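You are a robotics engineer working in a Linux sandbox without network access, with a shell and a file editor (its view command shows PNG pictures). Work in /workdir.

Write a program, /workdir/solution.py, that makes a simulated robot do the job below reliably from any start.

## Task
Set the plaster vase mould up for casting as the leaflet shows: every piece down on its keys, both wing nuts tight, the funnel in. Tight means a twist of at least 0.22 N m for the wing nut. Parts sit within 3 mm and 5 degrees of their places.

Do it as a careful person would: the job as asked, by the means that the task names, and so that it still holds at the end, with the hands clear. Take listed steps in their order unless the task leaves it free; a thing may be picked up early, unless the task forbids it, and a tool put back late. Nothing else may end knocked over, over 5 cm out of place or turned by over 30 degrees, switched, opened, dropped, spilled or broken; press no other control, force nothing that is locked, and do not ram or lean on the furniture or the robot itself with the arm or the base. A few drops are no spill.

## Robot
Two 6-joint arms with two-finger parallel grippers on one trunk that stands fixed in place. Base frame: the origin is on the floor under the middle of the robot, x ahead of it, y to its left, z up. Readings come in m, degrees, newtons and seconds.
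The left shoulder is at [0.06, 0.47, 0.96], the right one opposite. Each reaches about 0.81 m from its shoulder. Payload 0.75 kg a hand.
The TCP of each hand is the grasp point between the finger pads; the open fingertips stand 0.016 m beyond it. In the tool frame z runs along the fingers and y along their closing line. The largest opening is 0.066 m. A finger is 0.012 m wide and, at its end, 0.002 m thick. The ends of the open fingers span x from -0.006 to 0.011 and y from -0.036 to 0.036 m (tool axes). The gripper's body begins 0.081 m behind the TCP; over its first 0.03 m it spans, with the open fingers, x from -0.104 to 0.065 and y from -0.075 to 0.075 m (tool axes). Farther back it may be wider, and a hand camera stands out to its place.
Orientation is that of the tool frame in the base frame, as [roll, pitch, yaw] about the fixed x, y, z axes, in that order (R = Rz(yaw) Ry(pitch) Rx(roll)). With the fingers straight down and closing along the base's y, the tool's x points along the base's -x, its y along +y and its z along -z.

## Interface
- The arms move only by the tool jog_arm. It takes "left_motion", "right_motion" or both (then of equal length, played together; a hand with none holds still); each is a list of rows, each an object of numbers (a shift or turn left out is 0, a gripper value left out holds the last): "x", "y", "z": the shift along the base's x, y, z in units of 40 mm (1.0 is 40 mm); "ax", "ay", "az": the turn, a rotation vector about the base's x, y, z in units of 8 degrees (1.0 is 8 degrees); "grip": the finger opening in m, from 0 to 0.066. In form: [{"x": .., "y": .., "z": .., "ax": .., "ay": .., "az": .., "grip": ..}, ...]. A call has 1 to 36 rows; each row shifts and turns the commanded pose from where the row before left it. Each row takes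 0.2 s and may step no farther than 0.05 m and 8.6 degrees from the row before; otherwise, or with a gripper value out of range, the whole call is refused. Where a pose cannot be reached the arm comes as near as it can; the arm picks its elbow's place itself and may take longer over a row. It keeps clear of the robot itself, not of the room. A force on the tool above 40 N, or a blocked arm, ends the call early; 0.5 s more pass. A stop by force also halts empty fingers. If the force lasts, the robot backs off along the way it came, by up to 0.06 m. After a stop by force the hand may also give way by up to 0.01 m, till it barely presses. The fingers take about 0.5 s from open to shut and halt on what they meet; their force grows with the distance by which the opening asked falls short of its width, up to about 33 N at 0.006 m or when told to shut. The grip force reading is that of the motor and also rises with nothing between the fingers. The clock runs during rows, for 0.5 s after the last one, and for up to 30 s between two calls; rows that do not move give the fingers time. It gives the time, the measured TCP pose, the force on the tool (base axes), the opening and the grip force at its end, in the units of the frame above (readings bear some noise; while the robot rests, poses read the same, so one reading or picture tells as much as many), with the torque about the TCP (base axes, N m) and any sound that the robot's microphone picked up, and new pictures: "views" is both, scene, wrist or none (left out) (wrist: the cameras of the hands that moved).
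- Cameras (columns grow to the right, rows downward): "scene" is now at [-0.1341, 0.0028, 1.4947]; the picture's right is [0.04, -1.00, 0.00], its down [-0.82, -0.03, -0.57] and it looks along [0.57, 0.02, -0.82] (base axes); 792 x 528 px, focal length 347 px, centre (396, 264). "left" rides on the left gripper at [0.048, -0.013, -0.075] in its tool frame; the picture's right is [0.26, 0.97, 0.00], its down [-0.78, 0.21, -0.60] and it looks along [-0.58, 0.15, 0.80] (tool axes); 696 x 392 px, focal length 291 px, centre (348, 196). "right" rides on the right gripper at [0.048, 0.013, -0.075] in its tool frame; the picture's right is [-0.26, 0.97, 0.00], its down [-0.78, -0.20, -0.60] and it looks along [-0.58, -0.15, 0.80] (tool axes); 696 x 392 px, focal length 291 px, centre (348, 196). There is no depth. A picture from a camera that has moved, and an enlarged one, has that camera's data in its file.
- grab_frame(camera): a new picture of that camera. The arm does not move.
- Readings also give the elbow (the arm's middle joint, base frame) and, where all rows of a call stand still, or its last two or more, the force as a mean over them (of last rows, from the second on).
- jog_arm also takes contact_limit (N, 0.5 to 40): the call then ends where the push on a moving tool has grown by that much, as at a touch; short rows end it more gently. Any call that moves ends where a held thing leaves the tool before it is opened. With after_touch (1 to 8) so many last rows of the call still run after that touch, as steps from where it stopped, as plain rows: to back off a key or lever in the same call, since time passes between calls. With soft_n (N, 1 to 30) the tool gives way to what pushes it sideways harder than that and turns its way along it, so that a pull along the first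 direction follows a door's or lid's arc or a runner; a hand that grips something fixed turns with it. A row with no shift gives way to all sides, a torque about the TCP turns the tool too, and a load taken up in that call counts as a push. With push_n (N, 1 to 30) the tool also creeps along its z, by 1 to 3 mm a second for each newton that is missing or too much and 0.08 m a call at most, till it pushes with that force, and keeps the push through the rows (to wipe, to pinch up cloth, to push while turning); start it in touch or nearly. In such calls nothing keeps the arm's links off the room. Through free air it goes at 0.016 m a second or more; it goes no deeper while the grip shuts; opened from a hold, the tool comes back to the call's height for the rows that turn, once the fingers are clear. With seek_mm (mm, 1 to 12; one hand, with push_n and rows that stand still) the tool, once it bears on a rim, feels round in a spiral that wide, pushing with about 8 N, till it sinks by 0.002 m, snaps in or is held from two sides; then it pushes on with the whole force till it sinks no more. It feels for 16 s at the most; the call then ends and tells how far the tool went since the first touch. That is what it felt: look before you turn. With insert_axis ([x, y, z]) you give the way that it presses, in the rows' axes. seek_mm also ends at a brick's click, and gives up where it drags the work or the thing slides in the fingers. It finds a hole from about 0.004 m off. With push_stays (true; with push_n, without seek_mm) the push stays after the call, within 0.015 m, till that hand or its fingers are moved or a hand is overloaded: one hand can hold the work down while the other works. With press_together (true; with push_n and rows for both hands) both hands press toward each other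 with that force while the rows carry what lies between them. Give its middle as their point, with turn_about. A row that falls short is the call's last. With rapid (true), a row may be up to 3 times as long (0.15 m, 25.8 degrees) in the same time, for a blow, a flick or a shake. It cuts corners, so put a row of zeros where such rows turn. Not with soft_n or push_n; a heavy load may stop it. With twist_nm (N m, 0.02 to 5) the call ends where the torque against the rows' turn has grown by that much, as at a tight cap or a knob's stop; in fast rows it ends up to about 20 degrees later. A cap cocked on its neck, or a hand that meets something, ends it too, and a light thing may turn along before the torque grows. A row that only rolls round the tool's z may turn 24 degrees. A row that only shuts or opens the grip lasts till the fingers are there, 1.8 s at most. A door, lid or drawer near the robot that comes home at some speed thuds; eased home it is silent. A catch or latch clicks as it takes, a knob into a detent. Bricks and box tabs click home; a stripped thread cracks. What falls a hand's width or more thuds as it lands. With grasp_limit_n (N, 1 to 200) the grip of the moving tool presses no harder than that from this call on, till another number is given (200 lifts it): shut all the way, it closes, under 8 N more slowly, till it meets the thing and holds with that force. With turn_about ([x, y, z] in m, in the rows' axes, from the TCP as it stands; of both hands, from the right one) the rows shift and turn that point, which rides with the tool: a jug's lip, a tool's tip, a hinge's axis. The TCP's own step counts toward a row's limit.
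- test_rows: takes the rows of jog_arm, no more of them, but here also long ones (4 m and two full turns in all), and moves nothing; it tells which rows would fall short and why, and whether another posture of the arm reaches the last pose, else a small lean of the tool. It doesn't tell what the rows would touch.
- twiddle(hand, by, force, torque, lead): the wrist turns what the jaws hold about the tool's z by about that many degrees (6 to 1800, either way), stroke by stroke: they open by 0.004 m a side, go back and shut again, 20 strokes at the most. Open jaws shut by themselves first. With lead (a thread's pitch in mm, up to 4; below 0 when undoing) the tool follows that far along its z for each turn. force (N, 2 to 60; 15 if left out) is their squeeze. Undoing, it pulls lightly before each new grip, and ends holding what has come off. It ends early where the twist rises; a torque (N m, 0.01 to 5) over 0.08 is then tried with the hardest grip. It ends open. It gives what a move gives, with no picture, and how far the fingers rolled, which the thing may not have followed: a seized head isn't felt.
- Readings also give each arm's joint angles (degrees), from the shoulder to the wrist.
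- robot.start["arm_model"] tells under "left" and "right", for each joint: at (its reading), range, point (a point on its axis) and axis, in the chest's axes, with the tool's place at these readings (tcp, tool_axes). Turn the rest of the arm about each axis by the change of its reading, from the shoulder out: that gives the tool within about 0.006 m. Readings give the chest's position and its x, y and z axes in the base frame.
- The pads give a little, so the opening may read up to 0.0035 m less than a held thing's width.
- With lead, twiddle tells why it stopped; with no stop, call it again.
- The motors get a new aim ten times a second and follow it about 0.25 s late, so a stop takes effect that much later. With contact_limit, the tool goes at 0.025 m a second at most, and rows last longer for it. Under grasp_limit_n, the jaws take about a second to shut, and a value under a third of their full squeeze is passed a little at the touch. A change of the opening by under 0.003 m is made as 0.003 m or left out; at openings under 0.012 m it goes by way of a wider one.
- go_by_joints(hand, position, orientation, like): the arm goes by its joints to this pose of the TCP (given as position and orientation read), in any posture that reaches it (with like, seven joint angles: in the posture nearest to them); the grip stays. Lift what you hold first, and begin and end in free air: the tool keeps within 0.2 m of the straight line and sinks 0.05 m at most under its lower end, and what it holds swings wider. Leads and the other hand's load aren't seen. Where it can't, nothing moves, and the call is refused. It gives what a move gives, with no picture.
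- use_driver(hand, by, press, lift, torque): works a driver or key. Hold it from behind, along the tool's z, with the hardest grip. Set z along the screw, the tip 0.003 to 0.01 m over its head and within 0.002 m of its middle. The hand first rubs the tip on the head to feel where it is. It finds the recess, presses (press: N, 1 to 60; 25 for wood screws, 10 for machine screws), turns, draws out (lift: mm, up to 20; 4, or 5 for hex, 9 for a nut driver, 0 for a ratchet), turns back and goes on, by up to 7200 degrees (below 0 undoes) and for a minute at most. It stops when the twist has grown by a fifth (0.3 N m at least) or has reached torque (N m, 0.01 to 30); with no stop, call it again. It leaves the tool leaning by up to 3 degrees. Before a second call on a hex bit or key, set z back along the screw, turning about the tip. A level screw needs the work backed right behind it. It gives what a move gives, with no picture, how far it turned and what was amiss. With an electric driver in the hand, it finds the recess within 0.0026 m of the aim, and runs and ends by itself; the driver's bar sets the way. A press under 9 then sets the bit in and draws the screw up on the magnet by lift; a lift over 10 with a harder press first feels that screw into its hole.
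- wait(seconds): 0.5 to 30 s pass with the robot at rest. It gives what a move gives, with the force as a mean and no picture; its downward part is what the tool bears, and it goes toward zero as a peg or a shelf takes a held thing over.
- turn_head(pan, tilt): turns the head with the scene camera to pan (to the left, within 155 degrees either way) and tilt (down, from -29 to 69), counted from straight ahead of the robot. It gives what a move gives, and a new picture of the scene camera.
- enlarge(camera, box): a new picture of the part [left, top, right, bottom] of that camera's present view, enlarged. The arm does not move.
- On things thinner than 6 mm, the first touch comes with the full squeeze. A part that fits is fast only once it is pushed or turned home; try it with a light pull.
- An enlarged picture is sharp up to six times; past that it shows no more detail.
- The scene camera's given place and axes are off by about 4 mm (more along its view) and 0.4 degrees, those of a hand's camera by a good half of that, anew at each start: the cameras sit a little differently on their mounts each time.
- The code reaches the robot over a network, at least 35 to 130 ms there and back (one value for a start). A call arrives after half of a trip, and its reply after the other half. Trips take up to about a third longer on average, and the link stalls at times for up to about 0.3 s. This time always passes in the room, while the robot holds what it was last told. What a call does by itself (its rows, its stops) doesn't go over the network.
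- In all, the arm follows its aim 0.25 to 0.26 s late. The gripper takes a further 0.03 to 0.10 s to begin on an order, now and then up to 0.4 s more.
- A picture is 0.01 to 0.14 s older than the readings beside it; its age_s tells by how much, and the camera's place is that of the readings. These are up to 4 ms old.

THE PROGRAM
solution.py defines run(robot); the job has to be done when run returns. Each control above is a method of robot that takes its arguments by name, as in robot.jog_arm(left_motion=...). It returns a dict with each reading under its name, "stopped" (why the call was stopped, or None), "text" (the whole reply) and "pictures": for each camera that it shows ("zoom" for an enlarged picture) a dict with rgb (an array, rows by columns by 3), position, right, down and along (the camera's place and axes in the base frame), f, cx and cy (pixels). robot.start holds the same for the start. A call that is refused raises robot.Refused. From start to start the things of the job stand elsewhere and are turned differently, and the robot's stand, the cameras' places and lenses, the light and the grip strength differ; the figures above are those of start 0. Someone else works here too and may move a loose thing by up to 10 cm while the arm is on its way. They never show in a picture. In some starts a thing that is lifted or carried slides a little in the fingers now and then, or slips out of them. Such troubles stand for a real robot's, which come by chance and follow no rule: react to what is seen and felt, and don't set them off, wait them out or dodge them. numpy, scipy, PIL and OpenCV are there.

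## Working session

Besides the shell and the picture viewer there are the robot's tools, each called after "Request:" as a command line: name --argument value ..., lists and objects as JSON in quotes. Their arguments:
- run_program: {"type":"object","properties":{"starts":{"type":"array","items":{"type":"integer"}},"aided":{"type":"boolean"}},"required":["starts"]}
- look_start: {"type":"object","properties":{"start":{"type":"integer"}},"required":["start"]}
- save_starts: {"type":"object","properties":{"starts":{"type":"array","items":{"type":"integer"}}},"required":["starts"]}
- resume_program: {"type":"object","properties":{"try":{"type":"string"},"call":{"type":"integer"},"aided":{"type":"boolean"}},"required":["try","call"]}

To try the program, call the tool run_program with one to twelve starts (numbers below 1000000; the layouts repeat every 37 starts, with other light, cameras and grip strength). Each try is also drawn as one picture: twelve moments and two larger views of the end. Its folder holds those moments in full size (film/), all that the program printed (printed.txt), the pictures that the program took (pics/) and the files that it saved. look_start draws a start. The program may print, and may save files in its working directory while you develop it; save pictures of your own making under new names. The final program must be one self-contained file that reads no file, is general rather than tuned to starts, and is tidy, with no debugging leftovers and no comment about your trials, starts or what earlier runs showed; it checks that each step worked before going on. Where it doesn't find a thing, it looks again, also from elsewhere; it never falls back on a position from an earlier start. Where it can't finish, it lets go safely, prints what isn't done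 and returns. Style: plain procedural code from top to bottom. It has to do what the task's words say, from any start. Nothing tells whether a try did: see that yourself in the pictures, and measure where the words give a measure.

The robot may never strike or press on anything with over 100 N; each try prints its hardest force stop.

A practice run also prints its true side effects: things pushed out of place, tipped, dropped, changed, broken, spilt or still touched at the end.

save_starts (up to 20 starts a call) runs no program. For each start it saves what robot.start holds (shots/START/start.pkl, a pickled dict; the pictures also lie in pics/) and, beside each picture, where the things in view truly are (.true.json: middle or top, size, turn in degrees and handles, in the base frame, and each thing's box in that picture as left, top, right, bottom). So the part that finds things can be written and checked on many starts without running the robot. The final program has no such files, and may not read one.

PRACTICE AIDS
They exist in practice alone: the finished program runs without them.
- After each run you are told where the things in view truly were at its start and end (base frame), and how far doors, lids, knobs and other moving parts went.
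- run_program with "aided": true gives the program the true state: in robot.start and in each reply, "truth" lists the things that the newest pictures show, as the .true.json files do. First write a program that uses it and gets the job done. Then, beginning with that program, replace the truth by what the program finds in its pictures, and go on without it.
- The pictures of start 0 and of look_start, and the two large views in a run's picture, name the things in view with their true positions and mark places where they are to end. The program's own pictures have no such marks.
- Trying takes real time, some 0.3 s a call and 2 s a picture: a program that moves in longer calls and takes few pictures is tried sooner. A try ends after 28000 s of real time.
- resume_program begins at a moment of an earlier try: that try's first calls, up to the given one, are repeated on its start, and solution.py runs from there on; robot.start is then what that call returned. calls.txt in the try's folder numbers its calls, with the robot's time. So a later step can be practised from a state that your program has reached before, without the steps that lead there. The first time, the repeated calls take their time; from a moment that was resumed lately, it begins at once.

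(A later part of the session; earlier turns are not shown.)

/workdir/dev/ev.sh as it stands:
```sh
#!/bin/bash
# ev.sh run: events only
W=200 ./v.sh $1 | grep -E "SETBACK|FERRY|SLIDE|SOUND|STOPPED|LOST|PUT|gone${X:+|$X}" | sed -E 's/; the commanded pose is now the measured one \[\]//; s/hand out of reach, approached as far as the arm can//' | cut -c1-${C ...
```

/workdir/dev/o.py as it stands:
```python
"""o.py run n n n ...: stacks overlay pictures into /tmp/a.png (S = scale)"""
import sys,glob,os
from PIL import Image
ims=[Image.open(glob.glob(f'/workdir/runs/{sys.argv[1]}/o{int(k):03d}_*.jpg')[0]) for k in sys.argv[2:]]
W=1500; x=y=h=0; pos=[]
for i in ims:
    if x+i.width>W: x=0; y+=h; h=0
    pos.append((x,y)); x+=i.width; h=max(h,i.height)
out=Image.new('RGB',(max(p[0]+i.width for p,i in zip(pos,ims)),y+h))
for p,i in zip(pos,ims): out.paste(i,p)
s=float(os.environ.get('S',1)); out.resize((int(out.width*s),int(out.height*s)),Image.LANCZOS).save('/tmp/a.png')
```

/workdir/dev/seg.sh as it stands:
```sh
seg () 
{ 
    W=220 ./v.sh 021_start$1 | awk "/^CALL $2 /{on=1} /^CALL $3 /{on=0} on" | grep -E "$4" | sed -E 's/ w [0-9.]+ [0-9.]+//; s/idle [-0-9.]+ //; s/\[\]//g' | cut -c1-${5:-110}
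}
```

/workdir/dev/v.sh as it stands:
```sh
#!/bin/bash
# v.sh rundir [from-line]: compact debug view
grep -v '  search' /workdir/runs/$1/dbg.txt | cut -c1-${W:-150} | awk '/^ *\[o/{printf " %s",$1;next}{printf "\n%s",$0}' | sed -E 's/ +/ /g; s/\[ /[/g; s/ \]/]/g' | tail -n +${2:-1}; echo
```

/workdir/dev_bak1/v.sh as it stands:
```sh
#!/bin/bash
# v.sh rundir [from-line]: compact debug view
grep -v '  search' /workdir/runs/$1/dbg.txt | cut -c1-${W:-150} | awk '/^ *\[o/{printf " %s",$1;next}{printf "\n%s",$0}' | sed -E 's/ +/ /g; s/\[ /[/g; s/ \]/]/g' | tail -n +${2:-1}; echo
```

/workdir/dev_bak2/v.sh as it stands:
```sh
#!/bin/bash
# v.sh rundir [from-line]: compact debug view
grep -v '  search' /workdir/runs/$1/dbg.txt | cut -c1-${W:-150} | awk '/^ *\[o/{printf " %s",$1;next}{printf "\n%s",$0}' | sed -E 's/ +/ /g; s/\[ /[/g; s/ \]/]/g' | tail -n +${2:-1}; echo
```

```bash
cd /workdir/dev; for s in 4 8; do echo "== $s"; X='CALL' C=120 ./ev.sh 021_start$s | awk '/CALL.*nut1/{on=1} on' | head -32; done
```

```text
== 4
CALL 1225 ['nut1'] missing ['funnel'] 2530.3
CALL 1361 ['nut2'] missing ['funnel'] 2812.7
SETBACK 12 nut2 3040.7
 gone base 0.43 [o364] [o365]
CALL 1498 ['nut2'] missing ['funnel'] 3097.9
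== 8
CALL 428 ['nut1'] missing [] 728.4
CALL 480 ['nut2'] missing [] 804.6
SETBACK 1 nut2 888.2
PUT BACK nut2 888.2
CALL 570 ['nut2'] missing [] 915.0
SETBACK 2 nut2 998.9
PUT BACK nut2 998.9
CALL 659 ['nut2'] missing [] 1025.0
SETBACK 3 nut2 1104.1
PUT BACK nut2 1104.1
CALL 746 ['nut2'] missing [] 1130.2
SETBACK 4 nut2 1206.7
PUT BACK nut2 1206.7
 gone nut2 0.56 [o173]
CALL 831 ['nut2'] missing [] 1232.8
SETBACK 5 nut2 1309.1
PUT BACK nut2 1309.1
CALL 916 ['nut2'] missing [] 1335.3
SETBACK 6 nut2 1418.6
PUT BACK nut2 1418.6
CALL 1006 ['nut2'] missing [] 1444.4
SETBACK 7 nut2 1526.3
PUT BACK nut2 1526.3
CALL 1095 ['nut2'] missing [] 1552.4
 gone base 0.65 [o261]
CALL 1247 ['nut2'] missing [] 1826.9
CALL 1340 ['nut1'] missing [] 1947.4
SETBACK 8 nut1 1977.3 [o273]
CALL 1362 ['nut1'] missing [] 1984.8
FERRY funnel right 0.0 [0.396 -0.181] 1984.8
 gone funnel 0.31 [o278]
CALL 1388 ['nut1'] missing [] 2028.7
```

```bash
cd /workdir/dev; . ./seg.sh; echo "== 8"; seg 8 428 570 'SEAT|lower|STROKE|grip|SETB|STOP|thing' 150 | head -30; echo; seg 8 1095 1362 'SEAT|lower|STROKE|grip|SETB|STOP|CALL' 150 | cut -c1-130| tail -24
```

```text
== 8
SEAT nut1 left 0.0 728.4
 thing [1.1 3. 0.] [-0. -0. 4.1] nut1:0.83/273 board:0.40/118 [o078]
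 thing [-0.4 0.2 0.] [0. 0. -1.5] nut1:0.86/272 board:0.52/136 [o079]
 grip nut1 short 1.1 width 0.0169 32.5 [0.8 0.7 1.2]
 lower 10 over 4.8 [1. 1.2 14.6] [1.4 1.3 0.6] [-0.6, 1.0, 10.8]
 lower 10 over 0.6 [-0.5 -0.3 10.7] [-1.1 -0.3 -0.1] [-0.3, 0.6, 13.6]
 thing [-0.6 -0.7 -17.1] [-0.3 0.2 -54.4] nut1:0.60/199 base:0.99/138 foot:0.96/51 blue1:1.00/12 blue2:1.00/23 pink2:0.98/49 top:0.91/114 bar:0.97/224
 thing [-0.6 0.2 4.1] [-0.5 -1.9 8.1] nut1:0.63/188 base:0.98/91 top:1.00/41 bar:0.92/86 [o087]
 thing [0.7 1.5 2.7] [-4.4 1.5 15.1] nut1:0.66/180 base:0.95/87 top:1.00/34 bar:0.87/79 [o088]
SEAT nut2 right 0.0 804.6
 thing [-0.7 1. 0.1] [-0. -0. 0.2] nut2:0.94/272 board:0.99/148 [o090]
 thing [-0.6 -0.3 0.1] [-0. 0. -0.2] nut2:0.89/272 board:0.91/150 [o091]
 grip nut2 short 0.6 width 0.0169 33.1 [0.2 -0.7 -0.4]
 lower 10 over 6.4 [1.6 1.8 16.8] [0.4 -0.3 0.] [1.7, 2.5, 10.1]
 lower 10 over 4.7 [-0.4 -0.2 15.2] [-0.1 -0.5 -0.2] [1.9, 1.7, 2.3]
 lower 10 over 6.2 [1.7 1.1 16.4] [-0.7 0.4 0.] [-0.2, 0.5, 13.1]
 lower 10 over 6.2 [1.2 1.3 16.6] [0.5 -0.2 -0.2] [3.4, 5.8, 6.0]
 lower 10 over 7.6 [0.3 0.5 14.4] [-6.5 10.3 4.5] [1.1, 1.6, 12.7]
SETBACK 1 nut2 888.2

CALL 1095 ['nut2'] missing  1552.4
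SEAT nut2 right 0.0 1552.4
 grip nut2 short 0.6 width 0.0169 33.0 [-0.2 -0.5 -0.2]
 lower 10 over 5.7 [0.4 0.4 16.] [0.5 -0.4 0.2] [1.9, 1.7, 10.0]
 lower 10 over -0.5 [-0.6 -0.4 9.8] [-0.3 -0.1 0.] [-0.4, -1.1, 2.0]
 STROKE h 7.3 seen 7.0 turn 158 q6 165.0 M [0.] [([0.368, 0.114, 0.902], 122.0), ([0.396, -0.025, 0.909], -115.0)]
 STROKE h 6.7 seen 6.9 turn 179 q6 162.0 M [-0.04] [([0.369, 0.114, 0.902], 123.0), ([0.4, -0.025, 0.908], 67.0)]
 STROKE h 6.1 seen 6.5 turn 180 q6 160.0 M [0.02] [([0.37, 0.114, 0.902], 125.0), ([0.403, -0.024, 0.909], -113.0)]
 STROKE h 5.5 seen 5.8 turn 179 q6 159.0 M [-0.02] [([0.371, 0.113, 0.902], 125.0), ([0.405, -0.025, 0.907], 68.0)]
 STROKE h 4.8 seen 5.3 turn 180 q6 158.0 M [0.02] [([0.372, 0.112, 0.902], 126.0), ([0.407, -0.025, 0.907], -111.0)]
 STROKE h 4.2 seen 4.8 turn 179 q6 157.0 M [0.] [([0.372, 0.112, 0.902], 126.0), ([0.408, -0.025, 0.906], 70.0)]
 STROKE h 3.6 seen 4.2 turn 179 q6 156.0 M [-0.01] [([0.373, 0.112, 0.902], 127.0), ([0.41, -0.024, 0.905], -109.0)]
 STROKE h 3.0 seen 3.5 turn 180 q6 155.0 M [0.01] [([0.374, 0.112, 0.902], 127.0), ([0.411, -0.024, 0.905], 71.0)]
 STROKE h 2.4 seen 2.9 turn 180 q6 155.0 M [-0.03] [([0.373, 0.111, 0.902], 126.0), ([0.408, -0.026, 0.904], -107.0)]
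 STROKE h 1.7 seen 2.2 turn 180 q6 154.0 M [-0.] [([0.372, 0.108, 0.902], 125.0), ([0.406, -0.027, 0.904], 73.0)]
 STROKE h 1.1 seen 1.5 turn 88 q6 62.0 M [0.03] [([0.372, 0.108, 0.902], 125.0), ([0.406, -0.027, 0.903], -16.0)]
CALL 1247 ['nut2'] missing  1826.9
 STROKE h 0.8 seen 2.2 turn 179 q6 62.0 M [-0.01 -0.02 -0.02 -0.01 -0.01 -0.03 0.01 -0.01 -0.04 -0.02 -0.03 0.03] [([0.373, 0.109,
 STROKE h 0.2 seen 2.0 turn 179 q6 60.0 M [-0.03 -0.01 -0.05 -0.01 -0.01 0.01 -0.05 0. -0. -0.02 -0.01 0.01] [([0.373, 0.109, 0.90
 STROKE h -0.4 seen 1.6 turn 178 q6 59.0 M [0.01 0.03 0.07 0.04 0.02 0.05 0.02 0.03 0.05 0.07 0.07 0.14] [([0.373, 0.109, 0.906], 
 STROKE h -1.0 seen 1.3 turn 172 q6 38.0 M [0.07 0.08 0.17 0.13 0.15 0.09 0.12 0.14 0.11 0.2 0.13 0.29 0.26 0.26 0.45] [([0.373, 0
CALL 1340 ['nut1'] missing  1947.4
 STROKE h -16.7 seen -19.2 turn 0 q6 32.0 M  [([0.374, 0.105, 0.911], 79.0), ([0.408, -0.025, 0.901], 47.0)]
SETBACK 8 nut1 1977.3 [o273]
```

```bash
cd /workdir/dev; . ./seg.sh; seg 8 428 480 'hold|load|sight|lower' 150 | sed -n '3,22p'; python3 o.py 021_start8 82 84 85
```

```text
 hold 0.9 [-1.5 0.3 -1.2] [-0.6 1. -0.3]
 load Hnut1:0.07/42 base:0.50/206 foot:0.85/73 blue1:1.00/21 blue2:0.80/64 pink1:1.00/5 pink2:0.61/51 top:0.35/43 bar:0.59/132 board:1.00/278 [o080]
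 sight 0.8 [-0.7 0.5 -0.6] [1.6 -3.2 -2.3]
 hold 0.91 [0.1 -0. -0.2] [-0.1 -0.2 0.2]
 load Hnut1:0.14/44 base:0.44/197 foot:0.79/71 blue1:1.00/14 blue2:0.62/64 pink2:0.70/46 top:0.12/40 bar:0.50/109 board:1.00/251 [o081]
 sight 0.78 [-0.6 1. -4.1] [1. -3.6 -3.2]
 hold 0.92 [0.1 0.1 0.2] [-0.4 2.5 -0.1]
 load Hnut1:0.44/43 base:0.46/200 foot:0.76/71 blue1:1.00/13 blue2:0.78/64 pink2:0.73/45 top:0.22/41 bar:0.52/102 board:0.99/251 [o082]
 sight 0.79 [-0.9 2.1 -3.4] [0.5 -3.2 -2.6]
 lower 10 over 4.8 [1. 1.2 14.6] [1.4 1.3 0.6] [-0.6, 1.0, 10.8]
 hold 0.92 [0. -0. -0.] [-0.1 0.6 -0.]
 load Hnut1:0.24/41 base:0.47/209 foot:0.85/71 blue1:1.00/16 blue2:0.80/64 pink2:0.79/47 top:0.54/41 bar:0.48/107 board:0.82/248 [o083]
 sight 0.79 [0.1 2. -9.6] [-0.3 -3.5 -3.3]
 hold 0.92 [-0.1 0. 0.1] [-0. -0.4 0.1]
 load Hnut1:0.17/40 base:0.55/166 foot:0.79/78 blue1:1.00/20 blue2:0.96/67 pink2:0.78/50 top:0.58/59 bar:0.18/119 board:0.79/260 [o084]
 sight 0.79 [1.1 0.7 -7.1] [0.3 -3.3 -3.6]
 hold 0.9 [-0.1 -0. 0.1] [0.3 -0.2 0.2]
 load Hnut1:0.30/40 base:0.46/208 foot:0.81/78 blue1:1.00/16 blue2:0.87/78 pink2:0.55/73 top:0.45/58 bar:0.44/97 board:0.80/250 [o085]
 sight 0.78 [0. 1.7 -8.2] [-0.2 -3.6 -3.6]
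 lower 10 over 0.6 [-0.5 -0.3 10.7] [-1.1 -0.3 -0.1] [-0.3, 0.6, 13.6]
```

View /tmp/a.png

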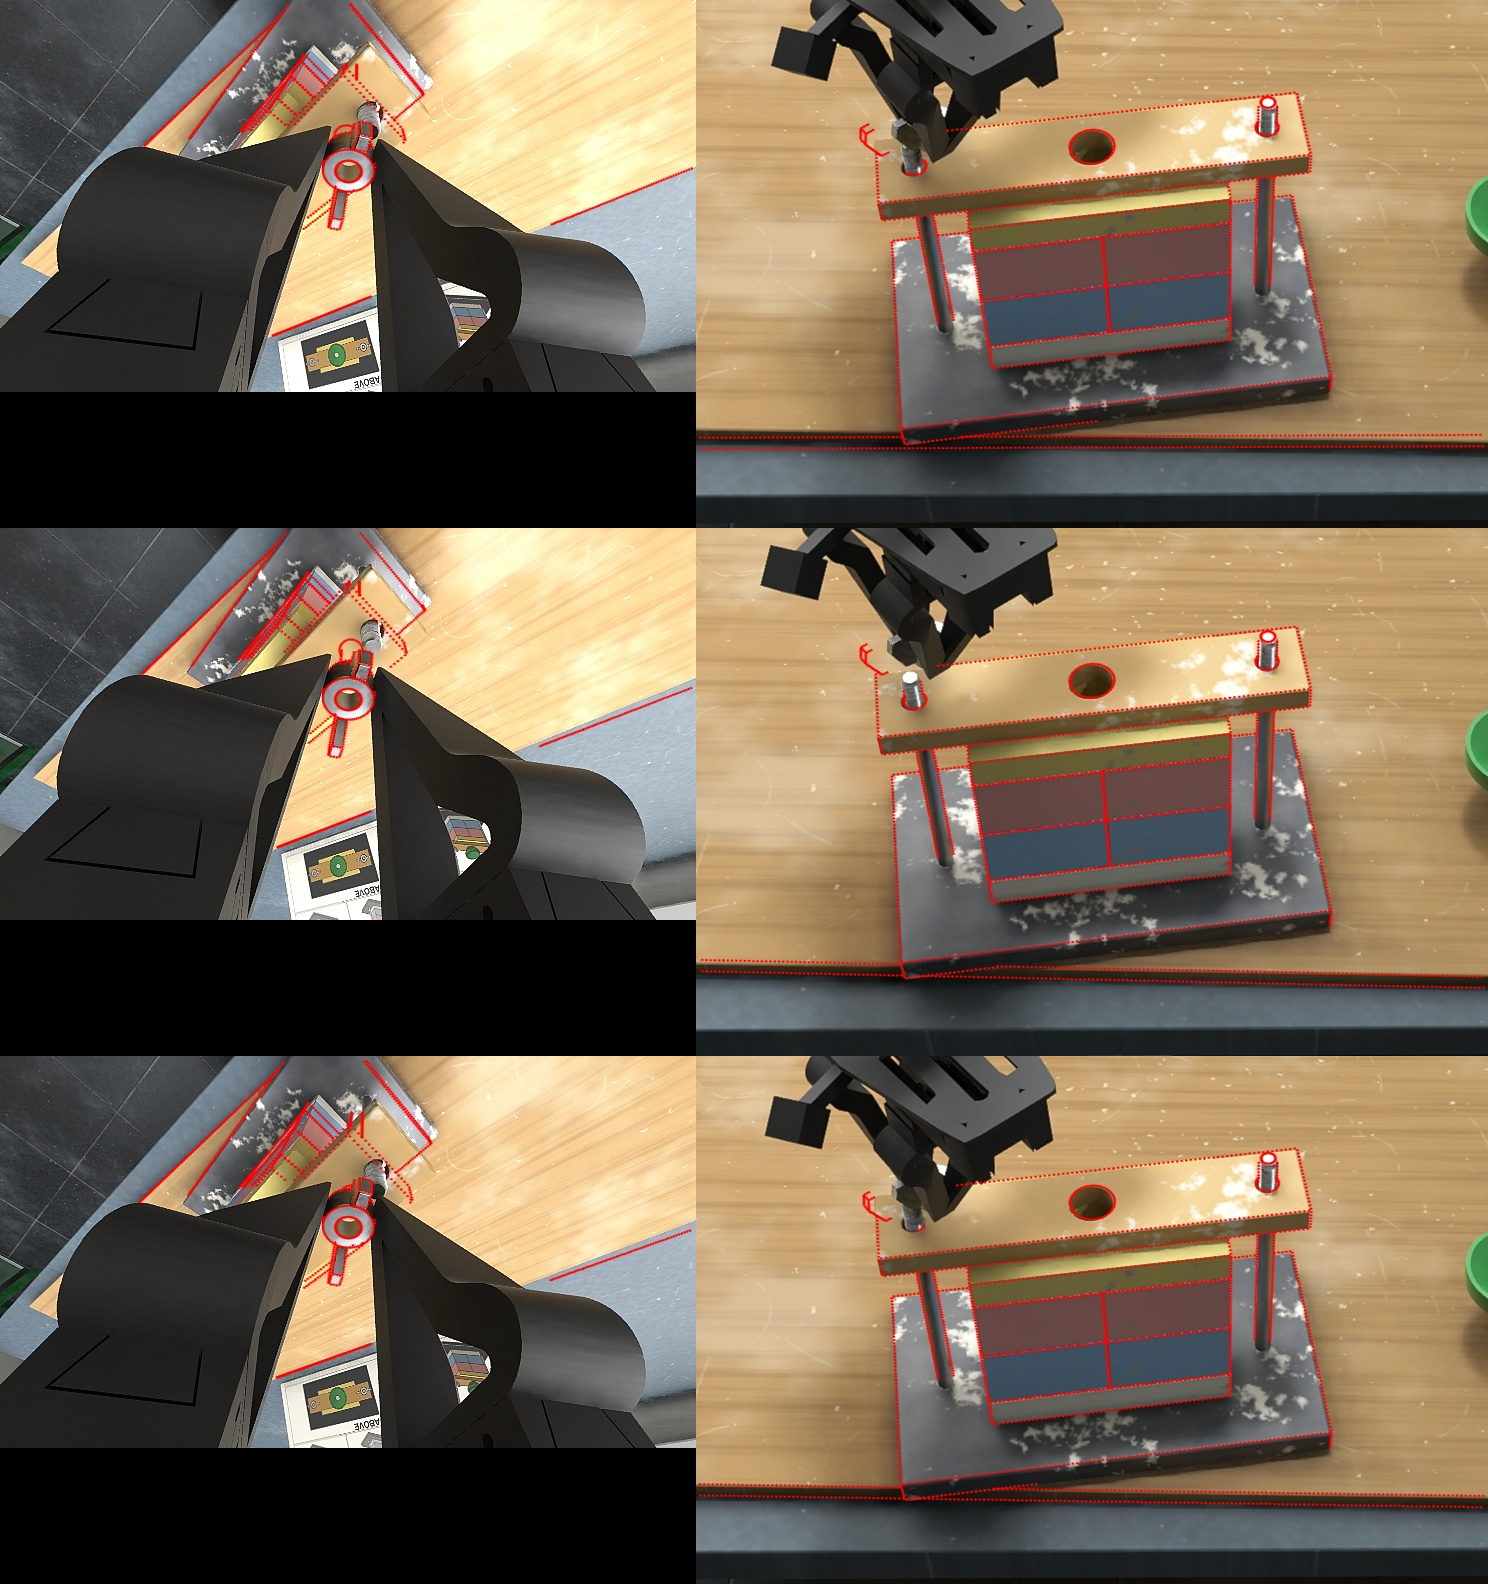

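```bash
cd /workdir/dev
X='CALL|SEAT' C=100 ./ev.sh 021_start4 | grep -v CALL | head -48 | tr '\n' '|' | cut -c1-2600; echo; echo == 9;  X='CALL|SEAT' C=140 ./ev.sh 021_start9 | awk '/SLIDE/{on=1} on' | head -30 | tr '\n' '|'; python3 -c "
import pickle,numpy as np
s=pickle.load(open('/workdir/runs/021_start0/state_224.pkl','rb'))
print(); print(s['arms'][0].limits, s['arms'][1].limits)"
```

```text
FERRY bar left 0.9 [0.427 0.438] 51.1|FERRY funnel right 0.0 [0.369 -0.262] 103.0| gone funnel 0.28 [o011]|FERRY nut2 right 0.0 [0.348 0.018] 199.9|FERRY nut1 right 2.5 [0.368 0.118] 298.7|SETBACK 1 foot 326.9 [o033]|FERRY nut1 right 2.5 [0.368 0.118] 384.8|SETBACK 2 foot 408.5 [o043]|FERRY nut1 right 2.5 [0.368 0.118] 464.6|SETBACK 3 foot 491.2 [o053]|FERRY nut1 right 2.5 [0.368 0.118] 548.9|SETBACK 4 foot 574.3 [o063]|FERRY nut1 right 2.5 [0.368 0.118] 631.8|SETBACK 5 foot 655.3 [o073]|FERRY nut1 right 2.5 [0.368 0.118] 712.5|SETBACK 6 foot 736.1 [o083]|FERRY nut1 right 2.5 [0.368 0.118] 792.9|SETBACK 7 foot 817.7 [o093]|FERRY nut1 right 2.5 [0.368 0.118] 875.9|SETBACK 8 foot 902.1 [o103]|FERRY nut1 right 2.5 [0.368 0.118] 959.6|SETBACK 9 foot 983.3 [o113]|FERRY nut1 right 2.5 [0.368 0.118] 1040.9|SETBACK 10 foot 1066.0 [o123]|FERRY nut1 right 2.5 [0.368 0.118] 1122.4|FERRY nut1 left 0.1 [0.348 0.158] 1224.4|FERRY nut2 left 0.0 [0.348 -0.022] 1322.8|SLIDE [0.46 0.1] 50 1423.8| gone base 0.45 [o171]|FERRY nut1 left 0.9 [0.367 0.378] 1534.9|STOPPED 1571.4 stopped in row 9 (left hand): the force on the tool passed its limit at 46 N (the rea|SLIDE [0.44 0.11] 62 1630.8| gone base 0.54 [o195]|SEAT foot left 3.3 1737.7|SEAT blue1 left 2.4 1838.2|SEAT blue2 left 0.3 1935.6|SEAT pink1 left 0.3 2033.9|SEAT pink2 left 0.3 2135.6|SEAT top right 3.0 2235.4|STOPPED 2260.0 stopped in row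 7 (right hand): the held thing left the tool|SETBACK 11 top 2260.0|LOST top [0.5926 -0.1239 0.7911] 0.0 2260.0|STOPPED 2265.5 None ['right : row 14 (row 14: the arm is stretched; short by 0.006 m and 0.0 degrees|SEAT top right 3.0 2320.8|SEAT bar left 0.0 2433.7|SEAT nut1 left 0.0 2530.3|SEAT nut2 left 3.7 2812.7|SETBACK 12 nut2 3040.7|

== 9
SLIDE [0.4 0.04] 90 333.0|CALL 210 ['foot'] missing [] 392.7|SEAT foot left 4.5 392.7|CALL 242 ['blue1'] missing [] 448.4|SEAT blue1 left 0.8 448.4|CALL 272 ['blue2'] missing [] 497.4|SEAT blue2 left 0.3 497.4|CALL 308 ['pink1'] missing [] 552.1|SEAT pink1 right 1.2 552.1|CALL 374 ['pink2'] missing [] 632.8|SEAT pink2 left 0.3 632.8|CALL 408 ['top'] missing [] 682.1|SEAT top right 1.2 682.1|CALL 440 ['bar'] missing [] 730.9|SEAT bar right 1.2 730.9|STOPPED 776.4 stopped in row 6 (right hand): the held thing left the tool|SETBACK 1 bar 804.2|LOST bar [0.396 0.0404 0.9268] 0.0 804.2|CALL 505 ['bar'] missing [] 814.0|SEAT bar left 0.0 814.0|STOPPED 831.5 stopped in row 7 (left hand): the held thing left the tool|SETBACK 2 bar 831.5|LOST bar [0.4001 0.0361 0.9151] 0.0 831.5|CALL 541 ['bar'] missing ['bar'] 889.0|SETBACK 3 bar 889.0 [o104] [o105]|CALL 565 ['bar'] missing ['bar'] 938.9|SETBACK 4 bar 938.9 [o113] [o114]|CALL 589 ['bar'] missing ['bar'] 987.7|SETBACK 5 bar 987.7 [o122] [o123]|CALL 613 ['bar'] missing ['bar'] 1037.5|
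[[-175.  175.]
 [-104.   70.]
 [   2.  178.]
 [-175.  175.]
 [-105.  126.]
 [-175.  175.]] [[-175.  175.]
 [-104.   70.]
 [   2.  178.]
 [-175.  175.]
 [-105.  126.]
 [-175.  175.]]
```

```bash
cd /workdir; ls; ls dev; wc -l dev/p*.py
```

```text
dev
dev_bak1
dev_bak2
pics
runs
shots
solution.py
start0
basic.py
build.py
ev.sh
o.py
p0_head.py
p1_shapes.py
p2_fit.py
p3_arm.py
p4_find.py
p5_plan.py
p6_look.py
p7_handle.py
p8_nut.py
p9_run.py
parfit.py
seg.sh
sheet.py
t_id.py
t_id2.py
t_plan.py
tools.py
v.sh
x_data.py
x_id.py
x_nut.py
   84 dev/p0_head.py
  146 dev/p1_shapes.py
  218 dev/p2_fit.py
  219 dev/p3_arm.py
  128 dev/p4_find.py
  245 dev/p5_plan.py
  229 dev/p6_look.py
  222 dev/p7_handle.py
  118 dev/p8_nut.py
  134 dev/p9_run.py
   31 dev/parfit.py
 1774 total
```

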